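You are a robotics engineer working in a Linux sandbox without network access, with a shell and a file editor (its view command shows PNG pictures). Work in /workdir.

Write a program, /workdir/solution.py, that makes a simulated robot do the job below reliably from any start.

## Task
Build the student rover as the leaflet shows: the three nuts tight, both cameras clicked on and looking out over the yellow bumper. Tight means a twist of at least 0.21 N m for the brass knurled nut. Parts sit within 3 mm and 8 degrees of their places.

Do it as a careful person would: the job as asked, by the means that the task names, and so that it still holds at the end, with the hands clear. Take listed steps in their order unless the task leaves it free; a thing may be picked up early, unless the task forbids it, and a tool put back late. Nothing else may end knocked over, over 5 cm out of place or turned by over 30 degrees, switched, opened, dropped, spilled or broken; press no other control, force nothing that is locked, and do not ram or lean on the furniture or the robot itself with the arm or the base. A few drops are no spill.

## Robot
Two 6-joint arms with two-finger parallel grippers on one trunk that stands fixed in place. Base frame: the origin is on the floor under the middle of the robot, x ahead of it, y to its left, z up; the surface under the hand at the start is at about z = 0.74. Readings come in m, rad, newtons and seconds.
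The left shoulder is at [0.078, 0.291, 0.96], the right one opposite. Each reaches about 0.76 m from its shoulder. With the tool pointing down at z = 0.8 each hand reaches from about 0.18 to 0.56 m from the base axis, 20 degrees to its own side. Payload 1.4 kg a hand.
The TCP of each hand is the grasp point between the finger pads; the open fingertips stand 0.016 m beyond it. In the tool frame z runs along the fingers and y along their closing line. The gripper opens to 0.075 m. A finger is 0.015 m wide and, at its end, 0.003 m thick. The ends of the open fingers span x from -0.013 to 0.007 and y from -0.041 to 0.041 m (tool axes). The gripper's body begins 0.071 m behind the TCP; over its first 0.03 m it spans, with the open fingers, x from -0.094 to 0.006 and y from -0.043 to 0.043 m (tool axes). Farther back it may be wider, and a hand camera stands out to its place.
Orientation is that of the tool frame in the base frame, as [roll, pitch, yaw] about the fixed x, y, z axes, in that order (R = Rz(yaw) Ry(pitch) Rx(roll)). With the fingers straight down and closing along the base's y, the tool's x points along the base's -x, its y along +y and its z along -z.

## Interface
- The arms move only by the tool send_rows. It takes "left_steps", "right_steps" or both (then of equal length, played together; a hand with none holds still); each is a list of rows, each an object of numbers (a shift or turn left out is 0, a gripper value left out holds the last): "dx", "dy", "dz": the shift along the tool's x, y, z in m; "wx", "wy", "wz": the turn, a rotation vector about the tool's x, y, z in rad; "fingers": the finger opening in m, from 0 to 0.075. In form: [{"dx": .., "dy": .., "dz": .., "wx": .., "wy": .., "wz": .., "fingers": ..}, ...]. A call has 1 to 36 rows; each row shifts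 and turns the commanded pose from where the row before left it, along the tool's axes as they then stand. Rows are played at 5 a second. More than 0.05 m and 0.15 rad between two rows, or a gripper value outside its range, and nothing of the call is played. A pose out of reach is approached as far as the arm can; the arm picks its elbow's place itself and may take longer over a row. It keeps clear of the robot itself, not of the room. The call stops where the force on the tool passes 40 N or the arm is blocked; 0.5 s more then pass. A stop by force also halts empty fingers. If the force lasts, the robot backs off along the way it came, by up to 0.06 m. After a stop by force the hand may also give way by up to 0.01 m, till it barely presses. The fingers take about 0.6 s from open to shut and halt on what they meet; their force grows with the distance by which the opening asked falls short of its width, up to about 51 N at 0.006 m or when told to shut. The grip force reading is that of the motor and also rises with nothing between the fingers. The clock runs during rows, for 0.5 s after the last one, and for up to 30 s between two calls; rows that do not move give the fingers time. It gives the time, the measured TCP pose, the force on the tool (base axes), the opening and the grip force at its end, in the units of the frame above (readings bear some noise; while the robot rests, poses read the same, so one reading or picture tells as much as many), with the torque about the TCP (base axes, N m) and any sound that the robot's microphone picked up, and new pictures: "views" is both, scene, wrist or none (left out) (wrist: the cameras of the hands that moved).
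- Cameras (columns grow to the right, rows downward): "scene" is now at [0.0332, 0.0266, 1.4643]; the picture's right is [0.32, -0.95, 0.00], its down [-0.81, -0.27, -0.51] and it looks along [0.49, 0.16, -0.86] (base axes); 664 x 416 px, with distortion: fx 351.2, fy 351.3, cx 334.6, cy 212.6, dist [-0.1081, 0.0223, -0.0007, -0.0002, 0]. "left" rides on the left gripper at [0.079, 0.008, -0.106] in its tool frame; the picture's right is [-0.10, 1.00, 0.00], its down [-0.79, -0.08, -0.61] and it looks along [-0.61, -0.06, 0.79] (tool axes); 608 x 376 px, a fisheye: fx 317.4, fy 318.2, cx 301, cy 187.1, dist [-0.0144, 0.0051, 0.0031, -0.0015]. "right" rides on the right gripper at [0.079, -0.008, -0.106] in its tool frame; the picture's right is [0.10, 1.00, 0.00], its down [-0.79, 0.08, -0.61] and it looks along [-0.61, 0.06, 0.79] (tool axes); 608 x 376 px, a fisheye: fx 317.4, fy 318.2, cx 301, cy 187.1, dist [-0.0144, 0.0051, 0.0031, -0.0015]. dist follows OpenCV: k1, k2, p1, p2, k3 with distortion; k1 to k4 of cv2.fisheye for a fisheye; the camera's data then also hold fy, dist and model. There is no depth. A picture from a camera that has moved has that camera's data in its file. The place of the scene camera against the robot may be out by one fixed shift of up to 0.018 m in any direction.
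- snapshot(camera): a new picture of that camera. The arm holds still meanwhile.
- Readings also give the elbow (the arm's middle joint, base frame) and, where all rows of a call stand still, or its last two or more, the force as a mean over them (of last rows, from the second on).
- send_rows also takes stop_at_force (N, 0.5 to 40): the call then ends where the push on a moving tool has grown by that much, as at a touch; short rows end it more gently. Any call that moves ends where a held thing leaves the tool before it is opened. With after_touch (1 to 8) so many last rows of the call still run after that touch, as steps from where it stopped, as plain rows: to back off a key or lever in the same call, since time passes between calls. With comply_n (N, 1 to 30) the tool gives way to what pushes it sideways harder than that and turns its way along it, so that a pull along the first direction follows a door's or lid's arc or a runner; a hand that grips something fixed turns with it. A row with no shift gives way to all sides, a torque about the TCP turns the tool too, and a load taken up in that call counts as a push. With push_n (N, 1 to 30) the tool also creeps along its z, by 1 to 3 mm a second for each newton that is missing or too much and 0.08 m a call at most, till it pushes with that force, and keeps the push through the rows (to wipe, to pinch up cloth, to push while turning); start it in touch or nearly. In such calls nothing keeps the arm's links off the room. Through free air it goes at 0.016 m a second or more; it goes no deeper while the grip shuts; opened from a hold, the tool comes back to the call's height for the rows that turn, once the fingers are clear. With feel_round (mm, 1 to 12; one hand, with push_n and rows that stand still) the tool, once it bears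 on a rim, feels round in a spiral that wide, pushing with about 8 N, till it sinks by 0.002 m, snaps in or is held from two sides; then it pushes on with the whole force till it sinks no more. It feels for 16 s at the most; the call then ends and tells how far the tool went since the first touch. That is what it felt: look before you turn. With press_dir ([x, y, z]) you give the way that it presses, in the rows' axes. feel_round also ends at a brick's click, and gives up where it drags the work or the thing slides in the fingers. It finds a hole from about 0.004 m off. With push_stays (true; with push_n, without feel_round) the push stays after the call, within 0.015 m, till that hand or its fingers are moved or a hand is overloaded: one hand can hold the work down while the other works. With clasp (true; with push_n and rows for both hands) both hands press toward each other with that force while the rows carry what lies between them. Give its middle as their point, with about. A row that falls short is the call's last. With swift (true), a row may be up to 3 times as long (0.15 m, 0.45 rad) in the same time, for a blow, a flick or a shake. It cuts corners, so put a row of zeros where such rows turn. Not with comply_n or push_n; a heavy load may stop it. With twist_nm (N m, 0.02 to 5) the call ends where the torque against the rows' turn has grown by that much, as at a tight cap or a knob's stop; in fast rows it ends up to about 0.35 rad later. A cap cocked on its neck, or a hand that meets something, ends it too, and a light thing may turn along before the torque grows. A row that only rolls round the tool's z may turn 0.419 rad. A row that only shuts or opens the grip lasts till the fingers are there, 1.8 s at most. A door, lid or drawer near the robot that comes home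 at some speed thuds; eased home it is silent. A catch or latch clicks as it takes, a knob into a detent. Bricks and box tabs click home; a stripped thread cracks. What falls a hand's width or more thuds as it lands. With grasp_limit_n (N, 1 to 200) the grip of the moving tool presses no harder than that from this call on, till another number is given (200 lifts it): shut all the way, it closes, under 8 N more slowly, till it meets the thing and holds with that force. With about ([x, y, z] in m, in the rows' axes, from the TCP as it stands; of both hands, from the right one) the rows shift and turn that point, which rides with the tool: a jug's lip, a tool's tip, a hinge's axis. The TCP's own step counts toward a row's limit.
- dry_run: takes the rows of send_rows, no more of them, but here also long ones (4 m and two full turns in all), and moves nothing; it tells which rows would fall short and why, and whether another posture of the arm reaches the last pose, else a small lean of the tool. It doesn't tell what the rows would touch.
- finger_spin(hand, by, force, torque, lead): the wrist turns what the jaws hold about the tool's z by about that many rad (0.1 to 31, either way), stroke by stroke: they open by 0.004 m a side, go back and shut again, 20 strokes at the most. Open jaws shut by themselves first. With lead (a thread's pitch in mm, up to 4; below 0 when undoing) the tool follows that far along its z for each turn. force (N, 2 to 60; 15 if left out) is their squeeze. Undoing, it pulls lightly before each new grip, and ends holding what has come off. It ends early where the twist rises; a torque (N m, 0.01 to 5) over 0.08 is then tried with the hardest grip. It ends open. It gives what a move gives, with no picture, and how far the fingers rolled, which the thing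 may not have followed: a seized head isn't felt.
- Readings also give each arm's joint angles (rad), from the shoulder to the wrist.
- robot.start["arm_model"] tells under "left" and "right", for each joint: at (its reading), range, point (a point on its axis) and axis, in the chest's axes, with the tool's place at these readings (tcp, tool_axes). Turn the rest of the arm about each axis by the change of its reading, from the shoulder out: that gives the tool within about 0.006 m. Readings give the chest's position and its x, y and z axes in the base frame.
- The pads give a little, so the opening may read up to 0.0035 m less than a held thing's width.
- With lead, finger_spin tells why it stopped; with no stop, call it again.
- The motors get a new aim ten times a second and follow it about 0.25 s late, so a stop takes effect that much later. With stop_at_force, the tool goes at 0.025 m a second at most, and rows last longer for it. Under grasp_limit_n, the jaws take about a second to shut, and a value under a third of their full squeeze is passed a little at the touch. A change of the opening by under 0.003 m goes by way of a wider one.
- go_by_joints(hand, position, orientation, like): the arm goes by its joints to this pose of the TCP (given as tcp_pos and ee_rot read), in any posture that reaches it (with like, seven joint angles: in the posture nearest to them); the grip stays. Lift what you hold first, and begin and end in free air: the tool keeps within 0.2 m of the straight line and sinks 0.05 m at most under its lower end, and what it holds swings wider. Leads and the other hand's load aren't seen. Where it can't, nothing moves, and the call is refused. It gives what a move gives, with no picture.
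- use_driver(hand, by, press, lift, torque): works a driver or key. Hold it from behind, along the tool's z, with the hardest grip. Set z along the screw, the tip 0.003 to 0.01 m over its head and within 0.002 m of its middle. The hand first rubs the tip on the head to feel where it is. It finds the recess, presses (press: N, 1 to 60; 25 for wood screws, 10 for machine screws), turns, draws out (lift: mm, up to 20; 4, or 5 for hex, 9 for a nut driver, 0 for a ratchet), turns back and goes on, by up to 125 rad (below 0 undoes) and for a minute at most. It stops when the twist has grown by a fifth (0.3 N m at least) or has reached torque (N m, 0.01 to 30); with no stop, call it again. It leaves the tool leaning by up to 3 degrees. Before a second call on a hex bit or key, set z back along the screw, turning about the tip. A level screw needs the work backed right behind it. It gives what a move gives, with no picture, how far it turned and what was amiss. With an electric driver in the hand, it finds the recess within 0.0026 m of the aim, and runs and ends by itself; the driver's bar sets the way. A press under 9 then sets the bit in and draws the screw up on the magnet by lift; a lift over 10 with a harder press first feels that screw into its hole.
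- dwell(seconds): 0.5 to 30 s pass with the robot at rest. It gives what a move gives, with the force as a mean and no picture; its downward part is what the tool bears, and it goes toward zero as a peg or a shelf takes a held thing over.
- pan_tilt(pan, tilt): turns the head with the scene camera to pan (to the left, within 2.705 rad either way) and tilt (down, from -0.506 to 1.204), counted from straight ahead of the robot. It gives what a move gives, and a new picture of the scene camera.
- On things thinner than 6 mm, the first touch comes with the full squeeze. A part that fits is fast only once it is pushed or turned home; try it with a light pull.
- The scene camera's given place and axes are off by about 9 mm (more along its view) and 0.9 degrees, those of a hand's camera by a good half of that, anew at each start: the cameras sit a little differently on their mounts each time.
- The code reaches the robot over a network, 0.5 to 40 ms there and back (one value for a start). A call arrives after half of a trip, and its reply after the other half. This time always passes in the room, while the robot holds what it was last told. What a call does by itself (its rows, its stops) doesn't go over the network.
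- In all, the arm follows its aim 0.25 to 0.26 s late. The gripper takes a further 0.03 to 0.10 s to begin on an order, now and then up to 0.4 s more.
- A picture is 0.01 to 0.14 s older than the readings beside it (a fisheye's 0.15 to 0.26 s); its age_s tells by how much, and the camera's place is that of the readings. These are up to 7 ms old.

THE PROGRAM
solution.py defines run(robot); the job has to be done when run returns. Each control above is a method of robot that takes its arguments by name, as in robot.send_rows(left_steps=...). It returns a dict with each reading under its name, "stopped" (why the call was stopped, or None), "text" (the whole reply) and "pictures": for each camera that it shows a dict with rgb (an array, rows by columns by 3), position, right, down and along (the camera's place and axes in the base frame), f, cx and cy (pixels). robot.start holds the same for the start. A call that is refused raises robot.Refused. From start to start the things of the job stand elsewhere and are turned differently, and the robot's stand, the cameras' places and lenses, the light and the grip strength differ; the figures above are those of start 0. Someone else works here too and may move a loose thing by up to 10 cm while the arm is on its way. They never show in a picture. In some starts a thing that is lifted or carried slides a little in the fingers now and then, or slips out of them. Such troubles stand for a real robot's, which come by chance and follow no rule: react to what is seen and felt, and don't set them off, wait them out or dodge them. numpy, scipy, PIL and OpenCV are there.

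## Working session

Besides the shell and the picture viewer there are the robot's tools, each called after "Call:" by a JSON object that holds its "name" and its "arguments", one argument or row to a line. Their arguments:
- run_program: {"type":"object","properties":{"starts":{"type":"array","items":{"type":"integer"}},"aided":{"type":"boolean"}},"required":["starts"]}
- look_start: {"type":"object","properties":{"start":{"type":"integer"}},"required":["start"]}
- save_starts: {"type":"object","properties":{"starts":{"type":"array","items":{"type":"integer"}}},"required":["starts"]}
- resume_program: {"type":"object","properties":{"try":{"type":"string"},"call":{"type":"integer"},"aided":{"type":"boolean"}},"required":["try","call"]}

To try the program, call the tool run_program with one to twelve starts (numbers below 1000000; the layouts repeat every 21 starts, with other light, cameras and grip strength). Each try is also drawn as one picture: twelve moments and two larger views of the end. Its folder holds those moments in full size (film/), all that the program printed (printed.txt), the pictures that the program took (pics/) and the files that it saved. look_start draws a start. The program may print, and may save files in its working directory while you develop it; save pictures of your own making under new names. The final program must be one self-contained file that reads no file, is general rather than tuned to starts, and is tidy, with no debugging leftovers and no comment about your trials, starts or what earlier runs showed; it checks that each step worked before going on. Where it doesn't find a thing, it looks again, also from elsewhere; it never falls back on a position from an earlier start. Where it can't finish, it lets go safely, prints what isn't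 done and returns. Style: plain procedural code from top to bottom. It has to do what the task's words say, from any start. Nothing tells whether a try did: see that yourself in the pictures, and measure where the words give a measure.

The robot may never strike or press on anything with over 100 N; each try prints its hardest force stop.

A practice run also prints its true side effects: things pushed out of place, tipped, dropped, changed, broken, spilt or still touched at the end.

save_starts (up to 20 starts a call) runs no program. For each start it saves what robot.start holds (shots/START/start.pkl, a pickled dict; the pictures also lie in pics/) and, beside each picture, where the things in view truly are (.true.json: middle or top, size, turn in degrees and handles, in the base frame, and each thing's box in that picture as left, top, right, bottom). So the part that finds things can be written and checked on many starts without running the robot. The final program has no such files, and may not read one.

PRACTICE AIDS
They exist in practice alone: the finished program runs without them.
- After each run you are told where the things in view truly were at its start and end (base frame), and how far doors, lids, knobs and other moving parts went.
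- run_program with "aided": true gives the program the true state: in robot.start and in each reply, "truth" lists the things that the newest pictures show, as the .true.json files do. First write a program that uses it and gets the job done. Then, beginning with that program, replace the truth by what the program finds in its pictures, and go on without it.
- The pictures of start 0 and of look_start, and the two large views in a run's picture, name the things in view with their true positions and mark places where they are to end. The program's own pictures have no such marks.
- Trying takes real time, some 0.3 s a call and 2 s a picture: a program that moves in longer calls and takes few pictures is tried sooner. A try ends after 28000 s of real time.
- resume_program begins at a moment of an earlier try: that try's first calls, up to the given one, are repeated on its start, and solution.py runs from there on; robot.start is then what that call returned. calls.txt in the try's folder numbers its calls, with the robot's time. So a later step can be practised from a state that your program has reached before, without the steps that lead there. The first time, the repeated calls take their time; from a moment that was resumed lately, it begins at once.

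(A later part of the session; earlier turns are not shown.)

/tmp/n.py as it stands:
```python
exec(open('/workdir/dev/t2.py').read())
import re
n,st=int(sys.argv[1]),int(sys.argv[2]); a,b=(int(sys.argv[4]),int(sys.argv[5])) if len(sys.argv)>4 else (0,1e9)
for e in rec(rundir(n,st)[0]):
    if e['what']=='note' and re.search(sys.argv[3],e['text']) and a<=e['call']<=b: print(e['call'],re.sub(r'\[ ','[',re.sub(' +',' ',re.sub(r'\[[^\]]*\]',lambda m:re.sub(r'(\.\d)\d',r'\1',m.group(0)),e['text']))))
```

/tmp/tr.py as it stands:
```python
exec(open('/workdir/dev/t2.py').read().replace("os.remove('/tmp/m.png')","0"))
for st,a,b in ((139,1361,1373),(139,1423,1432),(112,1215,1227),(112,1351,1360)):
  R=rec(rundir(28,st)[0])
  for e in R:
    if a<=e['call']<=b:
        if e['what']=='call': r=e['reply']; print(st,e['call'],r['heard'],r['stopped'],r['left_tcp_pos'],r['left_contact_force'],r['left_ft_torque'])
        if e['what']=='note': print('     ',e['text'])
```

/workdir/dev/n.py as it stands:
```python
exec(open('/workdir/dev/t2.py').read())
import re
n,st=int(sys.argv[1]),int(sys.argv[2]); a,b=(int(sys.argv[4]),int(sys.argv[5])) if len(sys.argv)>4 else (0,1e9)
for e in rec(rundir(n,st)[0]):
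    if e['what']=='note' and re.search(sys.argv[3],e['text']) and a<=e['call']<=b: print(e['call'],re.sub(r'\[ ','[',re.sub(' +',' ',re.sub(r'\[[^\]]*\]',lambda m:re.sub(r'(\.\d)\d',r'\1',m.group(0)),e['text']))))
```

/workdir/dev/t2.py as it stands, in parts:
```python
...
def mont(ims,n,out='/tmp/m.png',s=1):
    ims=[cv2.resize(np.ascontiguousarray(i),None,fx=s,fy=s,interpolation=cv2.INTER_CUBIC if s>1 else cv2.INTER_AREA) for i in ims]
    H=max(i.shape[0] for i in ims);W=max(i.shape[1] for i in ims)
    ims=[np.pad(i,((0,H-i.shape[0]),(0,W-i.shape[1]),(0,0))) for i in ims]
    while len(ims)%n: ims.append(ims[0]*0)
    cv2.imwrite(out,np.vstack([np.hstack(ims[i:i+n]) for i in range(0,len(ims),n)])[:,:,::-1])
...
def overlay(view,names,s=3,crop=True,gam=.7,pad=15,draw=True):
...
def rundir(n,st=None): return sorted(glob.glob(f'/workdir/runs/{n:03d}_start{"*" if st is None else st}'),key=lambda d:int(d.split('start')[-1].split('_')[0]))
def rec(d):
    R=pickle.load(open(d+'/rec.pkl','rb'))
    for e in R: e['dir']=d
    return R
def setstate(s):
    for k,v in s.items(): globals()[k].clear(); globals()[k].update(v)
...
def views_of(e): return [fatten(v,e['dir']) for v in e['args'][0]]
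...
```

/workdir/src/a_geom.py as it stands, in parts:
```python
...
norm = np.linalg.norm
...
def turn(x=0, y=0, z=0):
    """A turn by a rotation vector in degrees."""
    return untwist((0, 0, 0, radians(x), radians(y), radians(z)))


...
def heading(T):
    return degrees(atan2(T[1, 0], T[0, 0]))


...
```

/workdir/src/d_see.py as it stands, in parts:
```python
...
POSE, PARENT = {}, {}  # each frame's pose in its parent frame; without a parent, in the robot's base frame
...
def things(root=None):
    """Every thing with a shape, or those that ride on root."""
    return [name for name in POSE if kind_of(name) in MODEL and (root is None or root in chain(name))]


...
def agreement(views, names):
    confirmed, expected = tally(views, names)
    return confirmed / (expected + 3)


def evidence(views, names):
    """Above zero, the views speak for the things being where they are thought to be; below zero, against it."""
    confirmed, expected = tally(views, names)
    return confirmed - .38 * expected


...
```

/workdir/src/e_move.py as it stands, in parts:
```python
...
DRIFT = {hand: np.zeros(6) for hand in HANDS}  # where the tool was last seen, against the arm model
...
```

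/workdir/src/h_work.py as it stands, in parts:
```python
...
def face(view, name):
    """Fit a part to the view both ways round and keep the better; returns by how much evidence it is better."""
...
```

```bash
cd /workdir && sed -i "s/r\['heard'\]/r.get('heard')/" /tmp/tr.py; python3 /tmp/tr.py; cat > /tmp/i.py <<'E'
exec(open('/workdir/dev/t2.py').read())
R=rec(rundir(28,112)[0]); e=[e for e in R if e['what']=='measure' and e['call']==1189][0]; setstate(e['after']); v=views_of(e)[0]; n='black camera'
ims=[overlay(v,[n],2,pad=40)]; print(POSE[n][:3,3],heading(POSE[n]))
print(face(v,n),agreement([v],[n]),POSE[n][:3,3],heading(POSE[n])); ims.append(overlay(v,[n],2,pad=40))
POSE[n]=POSE[n]@turn(z=180); print(evidence([v],[n]),agreement([v],[n])); ims.append(overlay(v,[n],2,pad=40)); ims.append(overlay(v,things(),1,False)); mont(ims,4)
print(e['args'][1], DRIFT)
E
python3 /tmp/i.py
```

```text
      load 1 0.66 0.63 1042.0 [-0.12  0.31 -0.77  3.06 21.12 13.45]
      hover 3 [0.6  0.02 5.1 ] [-0.04 -0.63 -0.11]
139 1362 None None [0.4753, 0.2378, 0.9252] [2.5, 0.3, 4.1] [-0.05, 0.06, 0.03]
      load 1 0.58 0.61 1123.5 [-0.05  0.31 -0.62  3.57 19.32 12.18]
      ENGAGE black camera [ 0.11 -0.15 -5.98] [2.5, 0.3, 4.1]
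139 1365 None None [0.4753, 0.2382, 0.9252] [4.6, -1.6, 1.7] [0.04, -0.1, -0.01]
139 1366 None None [0.475, 0.2377, 0.925] [-0.1, 0.0, 0.0] [0.02, -0.11, -0.02]
      PRESS 10 [-0.05 -0.25  0.23] [-0.1, 0.0, 0.0] set()
139 1367 None None [0.4749, 0.2376, 0.9249] [-3.4, -0.4, -2.2] [0.08, -0.17, 0.03]
      PRESS 15 [-0.15 -0.35  0.13] [-3.4, -0.4, -2.2] set()
139 1368 None None [0.4748, 0.2378, 0.9249] [-7.9, 1.2, -4.7] [0.0, -0.8, -0.04]
      PRESS 20 [-0.27 -0.15  0.13] [-7.9, 1.2, -4.7] set()
139 1369 None None [0.4752, 0.2376, 0.9249] [2.3, -1.3, 2.5] [-0.07, -0.3, -0.03]
      PRESS 26 [ 0.15 -0.35  0.13] [2.3, -1.3, 2.5] set()
139 1370 None None [0.4751, 0.2376, 0.925] [6.3, -2.2, 2.5] [0.04, 0.06, -0.01]
      PRESS 32 [ 0.05 -0.35  0.23] [6.3, -2.2, 2.5] set()
      TROUBLE black camera the black camera did not click on ['push_home']
139 1371 None None [0.4751, 0.2379, 0.925] [2.6, -1.6, 1.7] [0.01, 0.06, 0.03]
139 1372 pop None [0.4742, 0.2382, 0.9349] [-2.6, 0.2, -3.0] [-0.03, -0.07, 0.0]
      draw off 9.89
139 1373 None None [0.4735, 0.2385, 0.9414] [-4.3, 1.0, -3.2] [0.03, -0.05, 0.02]
      load 1 0.61 0.63 1057.5 [ 0.21  0.14 -0.88 -0.82 17.85  2.05]
      hover 6 [ 0.26 -0.38  4.48] [ 0.28 -1.88  0.01]
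139 1424 snap None [0.4747, 0.2372, 0.9238] [2.4, -0.3, 9.2] [-0.42, 0.32, -0.08]
      load 1 0.63 0.62 1117.0 [ -0.06   0.11   0.9    0.56 -28.89   3.38]
      ENGAGE black camera [-0.15 -1.34 -8.28] [2.4, -0.3, 9.2]
139 1427 None None [0.4744, 0.2362, 0.9247] [-6.8, 5.0, -0.9] [-0.77, -0.53, -0.27]
139 1428 None None [0.4747, 0.2364, 0.9251] [2.4, 0.5, 1.6] [-0.4, -0.33, -0.15]
139 1429 None None [0.4749, 0.2366, 0.9251] [3.0, -0.8, 0.9] [0.02, 0.06, -0.03]
139 1430 None None [0.4746, 0.237, 0.9608] [-9.8, 2.9, -3.3] [-0.02, -0.04, 0.02]
139 1431 None None [0.4745, 0.237, 0.9609] [-9.4, 2.5, -3.0] [0.0, -0.04, -0.01]
139 1432 None None [0.4745, 0.237, 0.9609] [-8.6, 1.7, -3.5] [0.01, -0.03, 0.0]
      CHECK put black camera cpu 213 real 4068
      PLAN mast#0 1.25 left 13 l0 p45 y-38 rel45
      load 1 0.61 0.64 1144.0 [ 0.29  0.02 -1.08 -3.13 19.54  5.85]
      hover 1 [ 0.53 -0.18  5.13] [-0.5  -0.89 -0.1 ]
112 1216 None None [0.4168, 0.2291, 0.9269] [2.3, -1.3, 5.5] [0.21, 0.12, -0.05]
      load 1 0.58 0.63 1208.5 [-0.13  0.14  0.05  4.29 -4.79 14.58]
      ENGAGE black camera [ 0.08  0.79 -7.38] [2.3, -1.3, 5.5]
112 1219 None None [0.4178, 0.2299, 0.9274] [4.9, -1.7, 5.1] [0.29, 0.11, -0.08]
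112 1220 None None [0.4175, 0.2302, 0.9275] [-0.9, -0.8, -1.0] [0.12, -0.06, 0.03]
      PRESS 10 [ 0.81  1.84 -0.38] [-0.9, -0.8, -1.0] set()
112 1221 None None [0.4175, 0.2303, 0.9274] [0.0, -0.4, 0.4] [0.12, -0.08, 0.02]
      PRESS 15 [ 0.81  1.94 -0.48] [0.0, -0.4, 0.4] set()
112 1222 None None [0.4173, 0.2304, 0.9274] [-2.8, -0.4, -1.0] [-0.02, -0.03, 0.01]
      PRESS 20 [ 0.57  2.07 -0.48] [-2.8, -0.4, -1.0] set()
112 1223 None None [0.4173, 0.2301, 0.9274] [0.0, -1.2, 0.0] [0.07, 0.0, 0.04]
      PRESS 26 [ 0.56  1.77 -0.48] [0.0, -1.2, 0.0] set()
112 1224 None None [0.4173, 0.2302, 0.9274] [-3.5, 0.0, -0.7] [0.08, -0.03, 0.0]
      PRESS 32 [ 0.56  1.87 -0.48] [-3.5, 0.0, -0.7] set()
      TROUBLE black camera the black camera did not click on ['push_home']
112 1225 None None [0.4173, 0.2302, 0.9274] [-2.0, -0.5, -1.3] [0.03, -0.08, 0.0]
112 1226 None None [0.415, 0.2305, 0.939] [-0.4, 0.6, -3.8] [-0.04, -0.05, -0.02]
      draw off 11.63
112 1227 None None [0.4141, 0.2302, 0.9475] [-1.2, -0.3, -3.4] [-0.05, -0.06, 0.01]
      load 1 0.68 0.64 1103.0 [-0.01  0.09 -0.16 -1.08  2.    9.15]
      hover 3 [ 0.28 -0.52  4.14] [-0.72 -1.    0.05]
112 1352 snap None [0.4201, 0.2309, 0.9291] [4.3, -1.8, 7.6] [0.19, 0.01, 0.06]
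      load 1 0.62 0.61 1185.0 [ 0.26  0.13 -0.3  -0.05 -3.47  7.51]
      ENGAGE black camera [ 0.12 -0.23 -6.36] [4.3, -1.8, 7.6]
112 1355 None None [0.42, 0.2295, 0.9298] [5.1, -2.4, 5.4] [-0.04, 0.23, 0.06]
112 1356 None None [0.4197, 0.23, 0.93] [-2.3, 0.6, -0.9] [0.07, 0.04, 0.0]
112 1357 None None [0.4188, 0.2305, 0.9301] [-2.3, 1.9, -1.9] [-0.02, 0.02, 0.02]
112 1358 None None [0.4183, 0.2317, 0.9644] [0.0, 0.5, -2.0] [0.0, -0.04, 0.01]
112 1359 None None [0.4183, 0.2317, 0.9649] [0.6, -1.1, -2.9] [-0.03, -0.04, 0.03]
112 1360 None None [0.4185, 0.2316, 0.9654] [0.8, -0.3, -3.0] [-0.03, -0.03, 0.02]
      CHECK put black camera cpu 367 real 4223
      PLAN mast#0 1.23 left 13 l0 p45 y-42 rel45
[ 0.31 -0.04  0.74] -162.41641588223905
25.960777805633263 0.600325261253636 [ 0.3  -0.03  0.74] -162.76207638669422
0.6279723257949854 0.37746520953363855
['base', 'white camera', 'rack', 'crossbar'] {'left': array([-0., -0.,  0., -0.,  0., -0.]), 'right': array([ 0.  , -0.  , -0.  , -0.  , -0.  , -0.01])}
```

View /tmp/m.png

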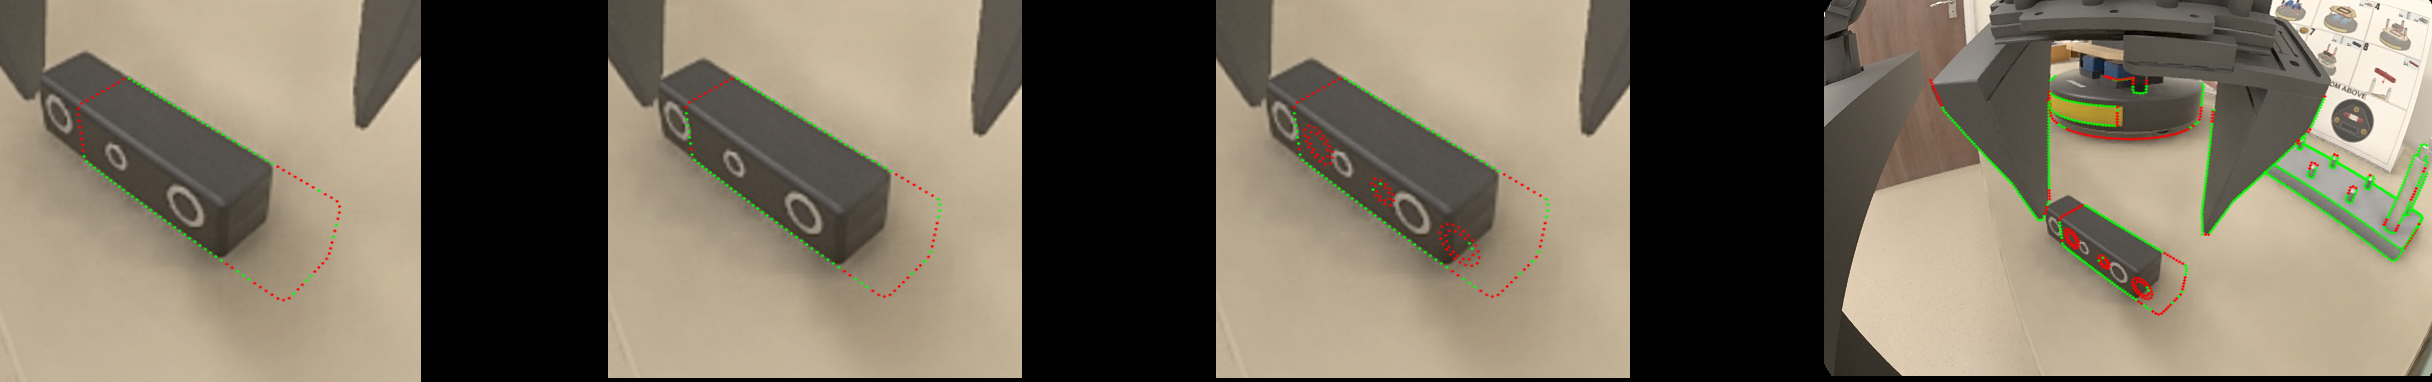

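```bash
cd /workdir && cat > /tmp/i.py <<'E'
exec(open('/workdir/dev/t2.py').read())
R=rec(rundir(28,112)[0]); n='black camera'; last=None
for e in R:
    for k in('before','after'):
      if k in e and n in e[k]['POSE']:
        p=e[k]['POSE'][n][:2,3]*1e3
        if (last is None or norm(p-last)>2.5) and e['call']<1190: print(e['call'],e['what'],k,p); last=p
print([t['centre'] for e in R if e['what']=='truth' and e['call']<1190 for t in e['truth'] if t['name']=='stereo camera'][::8])
E
python3 /tmp/i.py; for s in 113 143 115 114 119; do echo == $s; python3 dev/n.py 028 $s '' | tac | awk '{print} /DROP /{exit}' | tac | cut -c1-130 | grep -v 'CHECK\|hover\|pick look\|REFIND\|WIDE' | head -22; done
```

```text
9 find before [0. 0.]
9 find after [303.04 -18.35]
9 take_bearings after [313.67 -35.44]
15 take_bearings after [319.6  -35.39]
18 take_bearings after [312.92 -38.53]
29 take_bearings after [306.92 -36.98]
504 measure after [305.69 -34.69]
1189 steer before [304.52 -29.53]
[[0.309, -0.017, 0.753], [0.309, -0.017, 0.753], [0.309, -0.017, 0.753], [0.309, -0.017, 0.753], [0.309, -0.017, 0.753], [0.309, -0.017, 0.753], [0.309, -0.017, 0.753], [0.309, -0.017, 0.753], [0.309, -0.017, 0.753], [0.309, -0.017, 0.753], [0.309, -0.017, 0.753], [0.309, -0.017, 0.753], [0.309, -0.017, 0.753]]
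== 113
160 DROP short post#2 [545.6 -2.7 849.5]
161 TROUBLE short post#2 dropped on purpose ['insert', 'travel', 'steer']
184 SEEK short post#2 [0.5 -0. ] 3 True 25.48 0.68 [520.6 15.6 747.7] 89.97
184 PLAN short post#2 9.08 right 16 l90 p5 y-265 p5 y-30 to l90 0.35 0.05
187 TROUBLE short post#2 the short post is not where it was ['fetch', 'pick', 'approach']
210 SEEK short post#2 [0.5 -0.0] 3 True 26.26 0.7 [523.5 -24.2 748.4] 92.54
210 PLAN short post#2 11.39 right 16 l93 p7 y-265 p10 y-30 to l90 0.35 0.05
228 at grip [-1.3 0.9 8.2 -0.1 5.0 17.2]
228 TROUBLE short post#2 the fingers did not get round the short post ['fetch', 'pick', 'approach']
251 SEEK short post#2 [0.5 -0.0] 3 True 24.47 0.69 [523.7 -24.2 748.6] 92.94
251 PLAN short post#2 12.66 right 16 l93 p7 y-265 p10 y-30 to l90 0.35 0.05
269 at grip [0.0 0.5 9.2 1.3 0.8 18.6 ]
269 TROUBLE short post#2 the fingers did not get round the short post ['fetch', 'pick', 'approach']
292 SEEK short post#2 [0.5 -0.0] 3 False 25.81 0.69 [520.2 15.3 747.7] 90.09
305 SEEK short post#2 [0.5 -0.1] 3 False 9.17 0.7 [520.4 13.4 747.5 ] 76.31
320 SEEK short post#2 [0.5 0.0] 3 False 5.18 0.63 [398.5 -22.0 747.6] 75.08
333 SEEK short post#2 [0.3 -0.1] 3 False 14.15 0.77 [519.8 15.2 747.6] 90.51
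348 SEEK short post#2 [0.3 0.0] 3 False 4.44 0.46 [522.0 2.7 747.3] 74.76
359 SEEK short post#2 [0.5 0.2] 3 False 3.06 0.45 [449.3 428.7 753.7] 89.87
370 SEEK short post#2 [0.3 0.2] 3 False 5.0 0.45 [373.3 438.3 753.6] 90.03
381 SEEK short post#2 [0.5 0.4] 3 False 2.08 0.42 [489.6 305.3 747.8] 90.67
392 SEEK short post#2 [0.3 0.4] 3 False 7.92 0.57 [241.0 372.3 758.1] 105.47
== 143
135 DROP short post#2 [472.1 93.1 917.2]
136 TROUBLE short post#2 dropped on purpose ['insert', 'travel', 'steer']
161 SEEK short post#2 [0.4 0.0] 3 True 23.26 0.68 [500.5 6.5 747.4] 90.43
161 PLAN short post#2 9.83 right 16 l90 p5 y-266 p5 y-30 to l90 0.31 0.09
179 at grip [3.2 0.0 7.8 13.2 -20.8 15.0]
182 gripped 0.0 38.7 0.58 [-5.0 -3.6 -13.4 19.5 -38.6 -114.0]
182 TROUBLE short post#2 the fingers missed the short post ['fetch', 'pick']
207 SEEK short post#2 [0.5 -0.0] 3 True 36.09 0.72 [501.8 6.8 747.6] 90.59
207 PLAN short post#2 10.15 left 16 l91 p9 y-91 p10 y-30 to l90 0.37 0.09
227 at grip [2.9 -1.5 7.8 -9.7 -16.8 -5.1]
230 gripped 0.0 38.3 0.47 [-6.2 4.1 -12.7 -20.5 -10.3 -0.0]
230 TROUBLE short post#2 the fingers missed the short post ['fetch', 'pick']
255 SEEK short post#2 [0.5 -0.0] 3 True 29.75 0.79 [504.1 5.7 747.9] 90.63
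255 PLAN short post#2 11.58 left 16 l91 p9 y-91 p10 y-30 to l90 0.37 0.09
277 at grip [2.7 -3.6 7.6 -5.4 -7.1 -4.5]
280 gripped 0.0 39.7 0.53 [-10.1 6.0 -13.7 -12.1 -2.4 -33.7]
280 TROUBLE short post#2 the fingers missed the short post ['fetch', 'pick']
305 SEEK short post#2 [0.5 -0.0] 3 True 37.56 0.75 [503.4 5.8 747.8] 90.91
305 PLAN short post#2 10.83 right 16 l91 p6 y86 p5 y-240 to l90 0.32 0.10
325 at grip [2.4 1.9 7.6 10.2 -22.4 12.4]
328 gripped 0.0 43.4 0.5 [-6.5 -2.1 -12.7 30.7 -7.2 31.3]
328 TROUBLE short post#2 the fingers missed the short post ['fetch', 'pick']
== 115
367 DROP long post#1 [526.2 188.6 935.8]
368 TROUBLE long post#1 dropped on purpose ['insert', 'travel', 'steer']
393 SEEK long post#1 [0.5 0.1] 3 True 13.69 0.53 [642.1 307.8 747.5] 75.13
393 PLAN long post#1 7.18 left 16 l75 p-23 y-255 rel50
419 at grip [0.7 0.7 2.2 10.8 -117.4 -3.3]
422 gripped 0.0 44.4 0.48 [0.4 14.4 -0.7 73.2 10.8 72.2]
422 TROUBLE long post#1 the fingers missed the long post ['fetch', 'pick']
443 SEEK long post#1 [0.6 0.3] 3 True 25.26 0.52 [653.1 363.7 760.5] 104.77
443 PLAN long post#1 10.63 left 55 l105 p38 y2 p-0 y-120 to l90 0.31 0.11
456 at grip [0.3 2.4 3.2 -2.4 -1.5 -15.9]
459 gripped 0.0 39.2 0.51 [-4.8 2.6 -0.5 26.3 -15.8 42.9]
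459 TROUBLE long post#1 the fingers missed the long post ['fetch', 'pick']
480 SEEK long post#1 [0.6 0.3] 3 True 26.61 0.54 [659.1 270.9 743.9] 96.7
480 PLAN long post#1 17.93 left 16 l97 p2 y86 p10 y-30 to l90 0.37 0.07
493 TROUBLE long post#1 the long post is not where it was ['fetch', 'pick', 'approach']
514 SEEK long post#1 [0.6 0.3] 3 True 18.96 0.5 [656.4 121.1 761.9] 105.08
514 PLAN long post#1 17.2 left 16 l105 p19 y-99 p5 y-30 to l90 0.37 0.07
517 TROUBLE long post#1 the long post is not where it was ['fetch', 'pick', 'approach']
542 SEEK long post#1 [0.6 0.1] 3 True 28.04 0.57 [668.7 -8.1 746.9] 89.95
542 TROUBLE long post#1 no grip takes the long post to its place ['fetch', 'next_move']
== 114
1605 DROP white camera [475.1 191.7 1001.8]
1606 TROUBLE white camera dropped on purpose ['insert', 'travel', 'steer']
1631 SEEK white camera [0.4 0.1] 3 False 3.87 0.59 [457.9 161.3 915.1] 89.98
1642 SEEK white camera [0.5 0.2] 3 False 4.92 0.42 [564.3 264.0 901.6] 1.07
1655 SEEK white camera [0.5 0.0] 3 False 9.93 0.52 [534.6 226.6 924.4] 87.89
1666 SEEK white camera [0.3 0.2] 3 False 6.32 0.55 [232.4 408.6 740.1] 0.67
1681 SEEK white camera [0.3 0.0] 3 False 7.48 0.5 [554.6 181.5 924.1] 89.79
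1692 SEEK white camera [0.5 0.4] 3 False 7.15 0.56 [490.4 317.4 924.5] 90.79
1703 SEEK white camera [0.3 0.4] 3 False 1.96 0.4 [210.7 309.7 740.0] 0.24
1716 SEEK white camera [0.5 -0.1] 3 True 9.22 0.53 [440.0 -241.6 753.2] 89.85
1716 PLAN white camera 6.14 left 44 l90 p50 y-89 p-40 y90 to l0 0.37 0.34
1740 at grip [0.1 -0.2 -1.2 4.9 2.3 5.4]
1743 gripped 0.0 40.0 0.55 [-0.8 0.1 1.3 0.5 0.1 -1.5]
1743 TROUBLE white camera the fingers missed the white camera ['fetch', 'pick']
1764 SEEK white camera [0.4 -0.2] 3 False 9.19 0.46 [376.8 -336.9 752.5 ] 92.0
1777 SEEK white camera [0.3 -0.1] 3 False 9.23 0.45 [393.3 -306.9 777.3] 177.39
1790 SEEK white camera [0.5 -0.1] 3 True 9.16 0.53 [435.5 -241.5 753.3] 89.5
1790 PLAN white camera 6.54 left 44 l89 p49 y-87 p-40 y90 to l0 0.37 0.34
1802 at grip [-0.0 0.1 0.0 10.6 -0.5 6.0]
1805 gripped 0.0 36.4 0.55 [-0.8 2.0 -0.0 16.3 12.3 19.7]
1805 TROUBLE white camera the fingers missed the white camera ['fetch', 'pick']
1826 SEEK white camera [0.4 -0.2] 3 False 5.68 0.47 [339.9 -398.5 740.0] 0.45
== 119
1307 DROP crossbar [294.9 270.5 1055.9]
1308 TROUBLE crossbar dropped on purpose ['insert', 'travel', 'steer']
1328 SEEK crossbar [0.3 0.3 ] 3 True 131.85 0.75 [298.4 299.6 750.2] 92.02
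1328 PLAN crossbar 9.54 left 14 l92 p-1 y77 p0 y-30 to l90 0.37 0.05
1334 at grip [0.1 0.2 -0.6 -5.0 -6.7 4.9]
1337 gripped 23.1 52.5 0.28 [0.9 -4.5 0.6 6.0 6.9 -14.0]
1337 TROUBLE crossbar the fingers missed the crossbar ['fetch', 'pick']
1358 SEEK crossbar [0.3 0.3] 3 True 132.39 0.75 [291.5 302.0 750.2] 91.95
1358 PLAN crossbar 10.43 left 14 l92 p-1 y77 p-0 y-30 to l90 0.37 0.05
1364 at grip [0.0 -0.3 -1.1 -5.0 -1.0 2.5]
1367 gripped 23.0 47.4 0.34 [2.6 -4.5 0.3 -0.4 8.6 -13.0]
1367 TROUBLE crossbar the fingers missed the crossbar ['fetch', 'pick']
1388 SEEK crossbar [0.3 0.3] 3 True 132.04 0.75 [286.0 305.0 749.9] 91.94
1388 PLAN crossbar 10.57 left 14 l92 p10 y77 p10 y-30 to l90 0.37 0.05
1395 at grip [-0.5 0.4 0.2 -3.5 -2.6 4.2]
1398 gripped 22.5 52.0 0.28 [0.4 4.1 -0.8 0.3 -1.0 -14.8]
1398 TROUBLE crossbar the fingers missed the crossbar ['fetch', 'pick']
1419 SEEK crossbar [0.2 0.3] 3 True 157.55 0.85 [286.9 305.0 757.7 ] 135.57
1419 TROUBLE crossbar no grip takes the crossbar to its place ['fetch', 'next_move']
1437 SEEK crossbar [0.2 0.3] 3 True 156.15 0.84 [287.0 304.9 757.7] 135.63
1437 TROUBLE crossbar no grip takes the crossbar to its place ['fetch', 'next_move']
```

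```bash
cd /workdir && cat > /tmp/i.py <<'E'
exec(open('/workdir/dev/t2.py').read())
R=rec(rundir(28,112)[0])
print([(e['call'],t['centre']) for e in R if e['what']=='truth' and 1150<e['call']<1200 for t in e['truth'] if t['name']=='stereo camera'])
e=[e for e in R if e['what']=='measure' and e['call']==1189][0]; print(e['after']['POSE']['base'][:3,3])
R=rec(rundir(28,114)[0])
print({tuple(t['centre']) for e in R if e['what']=='truth' and 1606<e['call'] for t in e['truth'] if t['name'].startswith('white')})
print({(tuple(t['centre']),tuple(t['size']),t.get('yaw')) for e in R if e['what']=='truth' for t in e['truth'] if t['name'].startswith('leaf')})
for n in (15,18,20,21,24,27,28):
  for d in rundir(n):
    try: R=rec(d)
    except Exception: continue
    for e in R:
        if e['what']=='note' and e['text'].startswith('CHECK picked'): nm=e['text'][13:28]
        if e['what']=='note' and e['text'].startswith('gripped'): p0=last; t0=e['t']
        if e['what']=='call':
            last=np.array(e['reply']['left_tcp_pos'])
            if 'left the tool' in str(e['reply']['stopped']): print(d[-12:],nm,last,((last-p0)*1e3).round(),round(e['reply']['time_s']-t0,1))
E
python3 /tmp/i.py; ls runs/028_start114/film
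```

```text
[(1155, [0.309, -0.017, 0.753]), (1162, [0.309, -0.017, 0.753]), (1169, [0.309, -0.017, 0.753]), (1189, [0.309, -0.017, 0.753]), (1194, [0.309, -0.017, 0.753]), (1197, [0.309, -0.017, 0.753])]
[0.46 0.23 0.74]
{(0.47, 0.193, 0.945), (0.478, 0.191, 0.945)}
{((0.796, 0.255, 0.873), (0.42, 0.193, 0.265), -89.0)}
/018_start18 plywood deck cp [0.34 0.46 0.94] [ 16.  -7. 172.] 4.1
/018_start18 nut#2 cpu 111 r [ 0.3  -0.09  0.82] [-0.  0. 57.] 3.1
/018_start28 nut#1 cpu 97 re [0.43 0.32 0.93] [ 86. 425. 166.] 295.5
/018_start31 nut#1 cpu 93 re [0.45 0.26 0.92] [139. 212. 160.] 247.8
021_start108 plywood deck cp [0.34 0.49 0.81] [ 1.  0. 43.] 3.2
024_start115 nut#1 cpu 318 r [0.35 0.09 0.97] [ 40.  41. 208.] 4.8
024_start118 nut#0 cpu 129 r [0.58 0.22 0.95] [160. 304. 187.] 198.5
027_start136 battery#0 cpu 3 [0.44 0.11 0.97] [-22. 118. 205.] 4.8
027_start136 nut#1 cpu 314 r [0.31 0.05 0.79] [-1.  0. 39.] 2.4
028_start114 top deck cpu 96 [ 0.34 -0.02  0.8 ] [-2.  1. 38.] 2.5
028_start119 battery#0 cpu 3 [ 0.43 -0.02  0.81] [-3.  3. 37.] 3.4
028_start121 battery#1 cpu 1 [0.33 0.5  0.8 ] [ 0. -1. 39.] 2.5
028_start121 top deck cpu 51 [0.51 0.33 0.97] [ -21. -127.  201.] 5.1
028_start121 nut#0 cpu 577 r [0.38 0.03 0.81] [-1.  1. 40.] 3.1
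028_start121 nut#2 cpu 734 r [0.45 0.16 0.93] [114. 274. 163.] 253.8
00_0s.png
01_96s.png
02_188s.png
03_466s.png
04_711s.png
05_1027s.png
06_1406s.png
07_1947s.png
08_2272s.png
09_2739s.png
10_3020s.png
11_3457s.png
```

View /workdir/runs/028_start114/film.png

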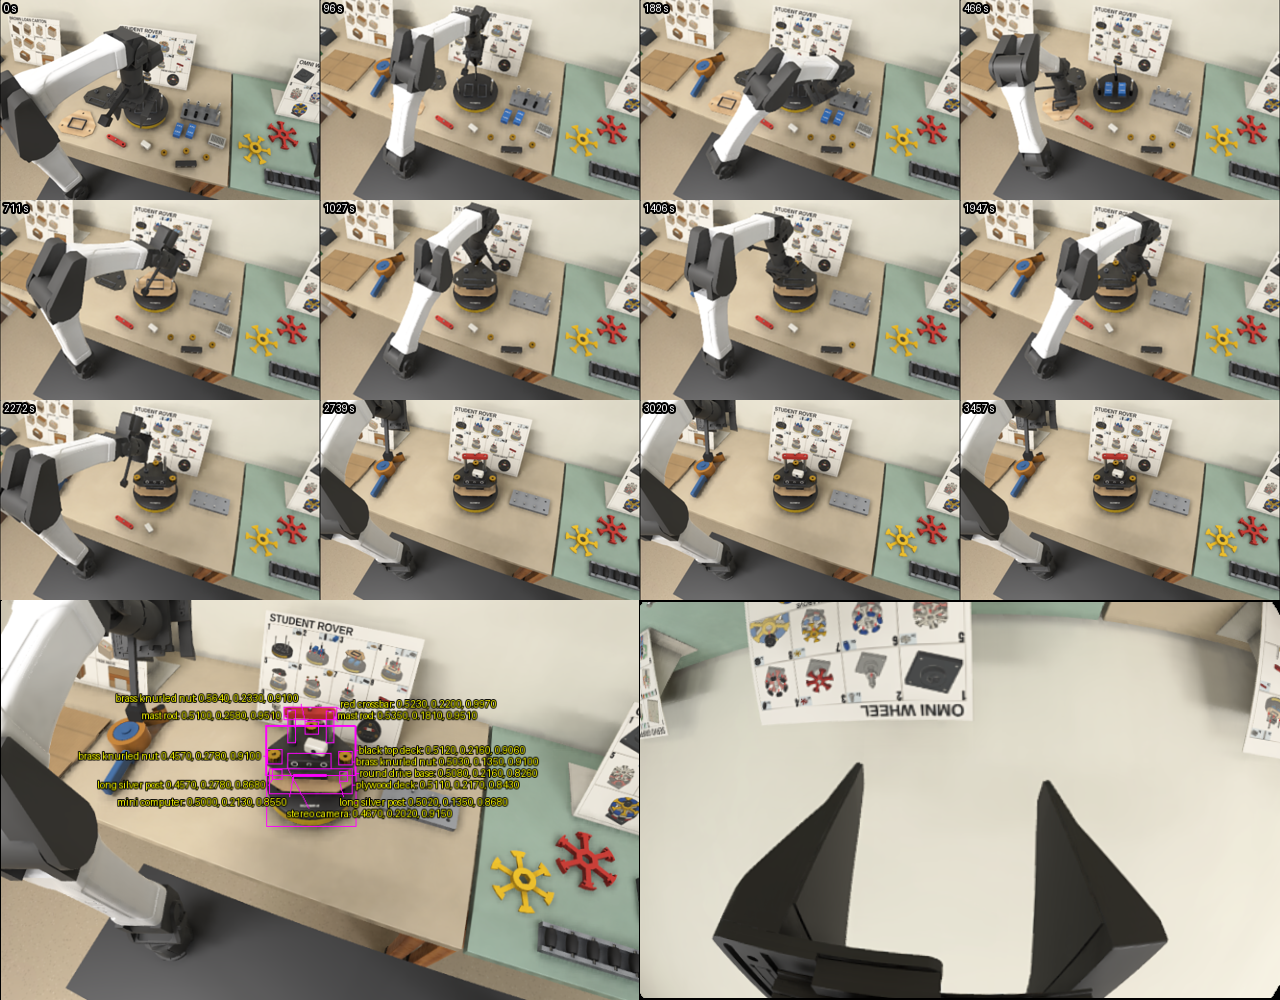

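```bash
cd /workdir && cat dev/sv.py; cat dev/sk.py; cat dev/plan.py
```

```text
import sys; sys.argv[0]='n.py'
exec(open('/workdir/dev/t2.py').read())
KIND.update({'stereo camera':'black camera','white mast camera':'white camera'})
def errs(P,PA,TR):
    POSE.clear();POSE.update(P);PARENT.clear();PARENT.update(PA); E={}
    for n in things():
        c=[T for k,T in TR if k==kind_of(n) and T[2,3]<.76]
        if c: E[n]=min((gap(T,place(n))[:2]*1e3 for T in c),key=norm)
    return E
for d in rundir(int(sys.argv[1])):
    R=rec(d); TR=[x for e in R if e['what']=='truth' and e['call']<45 for x in truth_poses(e['truth'])]
    S=[e for e in R if e['what']=='check'][0]['state']; E=errs(S['POSE'],S['PARENT'],TR); B=[e for e in R if e['what']=='take_bearings']
    print(d[-3:],'base',E['base'].round(),' '.join('%s %.0f'%(n[:3],norm(E[n]-E['base'])) for n in E if n[-1] not in '12' and n[:2] not in('sh','lo') and n!='base'),'|',' '.join('%.2f'%e['result'] for e in B),'|',' '.join('%.0f'%max(norm(X[n]-X['base']) for n in X if 'nut' in n) for X in [errs(s['POSE'],s['PARENT'],TR) for s in [B[0]['before']]+[e['after'] for e in B]]))
# sk.py run start call [draw]: replay a seek offline
exec(open('/workdir/dev/t2.py').read())
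import re
KIND.update({'stereo camera':'black camera','white mast camera':'white camera'})
def replay(d,call):
    R=rec(d); i,e=[(i,e) for i,e in enumerate(R) if e['what']=='note' and e['text'].startswith('SEEK') and e['call']==call][0]
    name,x,y,n=re.match(r'SEEK (.*?) \[ *(\S+) +(\S+?) *\] (\d)',e['text']).groups(); views=[]; got={}
    for m in [x for x in R[:i] if x['what']=='measure'][-int(n):]:
        setstate(m['after']); f='look %d'%len(views); views.append(keep_for_search(views_of(m)[0],f)); got[f]=POSE[f]
    POSE.update(got)
    for h in HANDS: POSE[h]=raised(POSE[h],1)
    tr=[t for x in R[:i] if x['what']=='truth' and x['call']>call-14 for t in x['truth'] if KIND.get(t['name'],t['name'])==kind_of(name)]
    return name,np.array([float(x),float(y)]),views,tr
if __name__=='__main__':
  ims=[]
  for a in sys.argv[2:]:
    st,call=map(int,a.split(':')); name,spot,views,tr=replay(rundir(int(sys.argv[1]),st)[0],call); kind=kind_of(name)
    ok=recognise(views,name,spot,[place('base')@dict(STEPS)[name]]); T=POSE[name]
    err,tilt=min([(norm(carry(T,middle_of(kind))-t['centre'])*1e3,t['tilt']) for t in tr]+[(999,0)])
    o=f'{a} {name} {ok} %.0f/%.2f c%.2f e%.0f l%.0f/%.0f z%.1f'%(evidence(views,[name]),agreement(views,[name]),np.median([off_colour(v,name) for v in views]),err,lean(T),tilt,bottom(kind,T)*1e3-740)
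    ims+=[overlay(v,[name],3,carry(T,middle_of(kind)),pad=35) for v in views]
    m=pose(None,middle_of(kind)); F=T@m@turn(x=180)@inv(m); o+=' flipped %.0f'%likeliest(views,name,[raised(F,bottom(kind,T)-bottom(kind,F))])
    print(o)
  mont(ims,6)
# offline: planner on the recognised drop outcomes of run 020
import sys; sys.argv[0]='n.py'
exec(open('/workdir/dev/t2.py').read())
out=[]
def note(*a): out.append(' '.join(str(round(x,1)) if isinstance(x,float) else str(x) for x in a[2:]))
for d in rundir(20)[int(sys.argv[1])::2]:
    R=rec(d); MISHAPS.clear(); G=pickle.load(open(f'/tmp/got{d[-1]}','rb'))
    for name,T in G.items():
        if 'look' in name or (lean(T)<20 and len(sys.argv)==2): continue
        if len(sys.argv)>2 and not any(k in name for k in sys.argv[2].split(',')): continue
        setstate([e for e in R if e['what']=='check'][0]['state']); out.clear()
        for n,seat in STEPS:
            if n==name: break
            attach(n,'base',seat)
        attach(name,None,T); t0=time.time()
        try:
            for k in range(6):
                h,g,w,s,spot=next_move(name,seat)
                if spot is None: break
                POSE[name]=spot
        except Trouble as t: out.append('NONE l%.0f'%lean(T))
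        print(d[-1],name[:8],'%.2f %.2f %.0f'%(*T[:2,3],carry(T,middle_of(kind_of(name)))[2]*1e3-740),' | '.join(out).replace('left','L').replace('right','R'),'%.0fs'%(time.time()-t0),flush=True)
```

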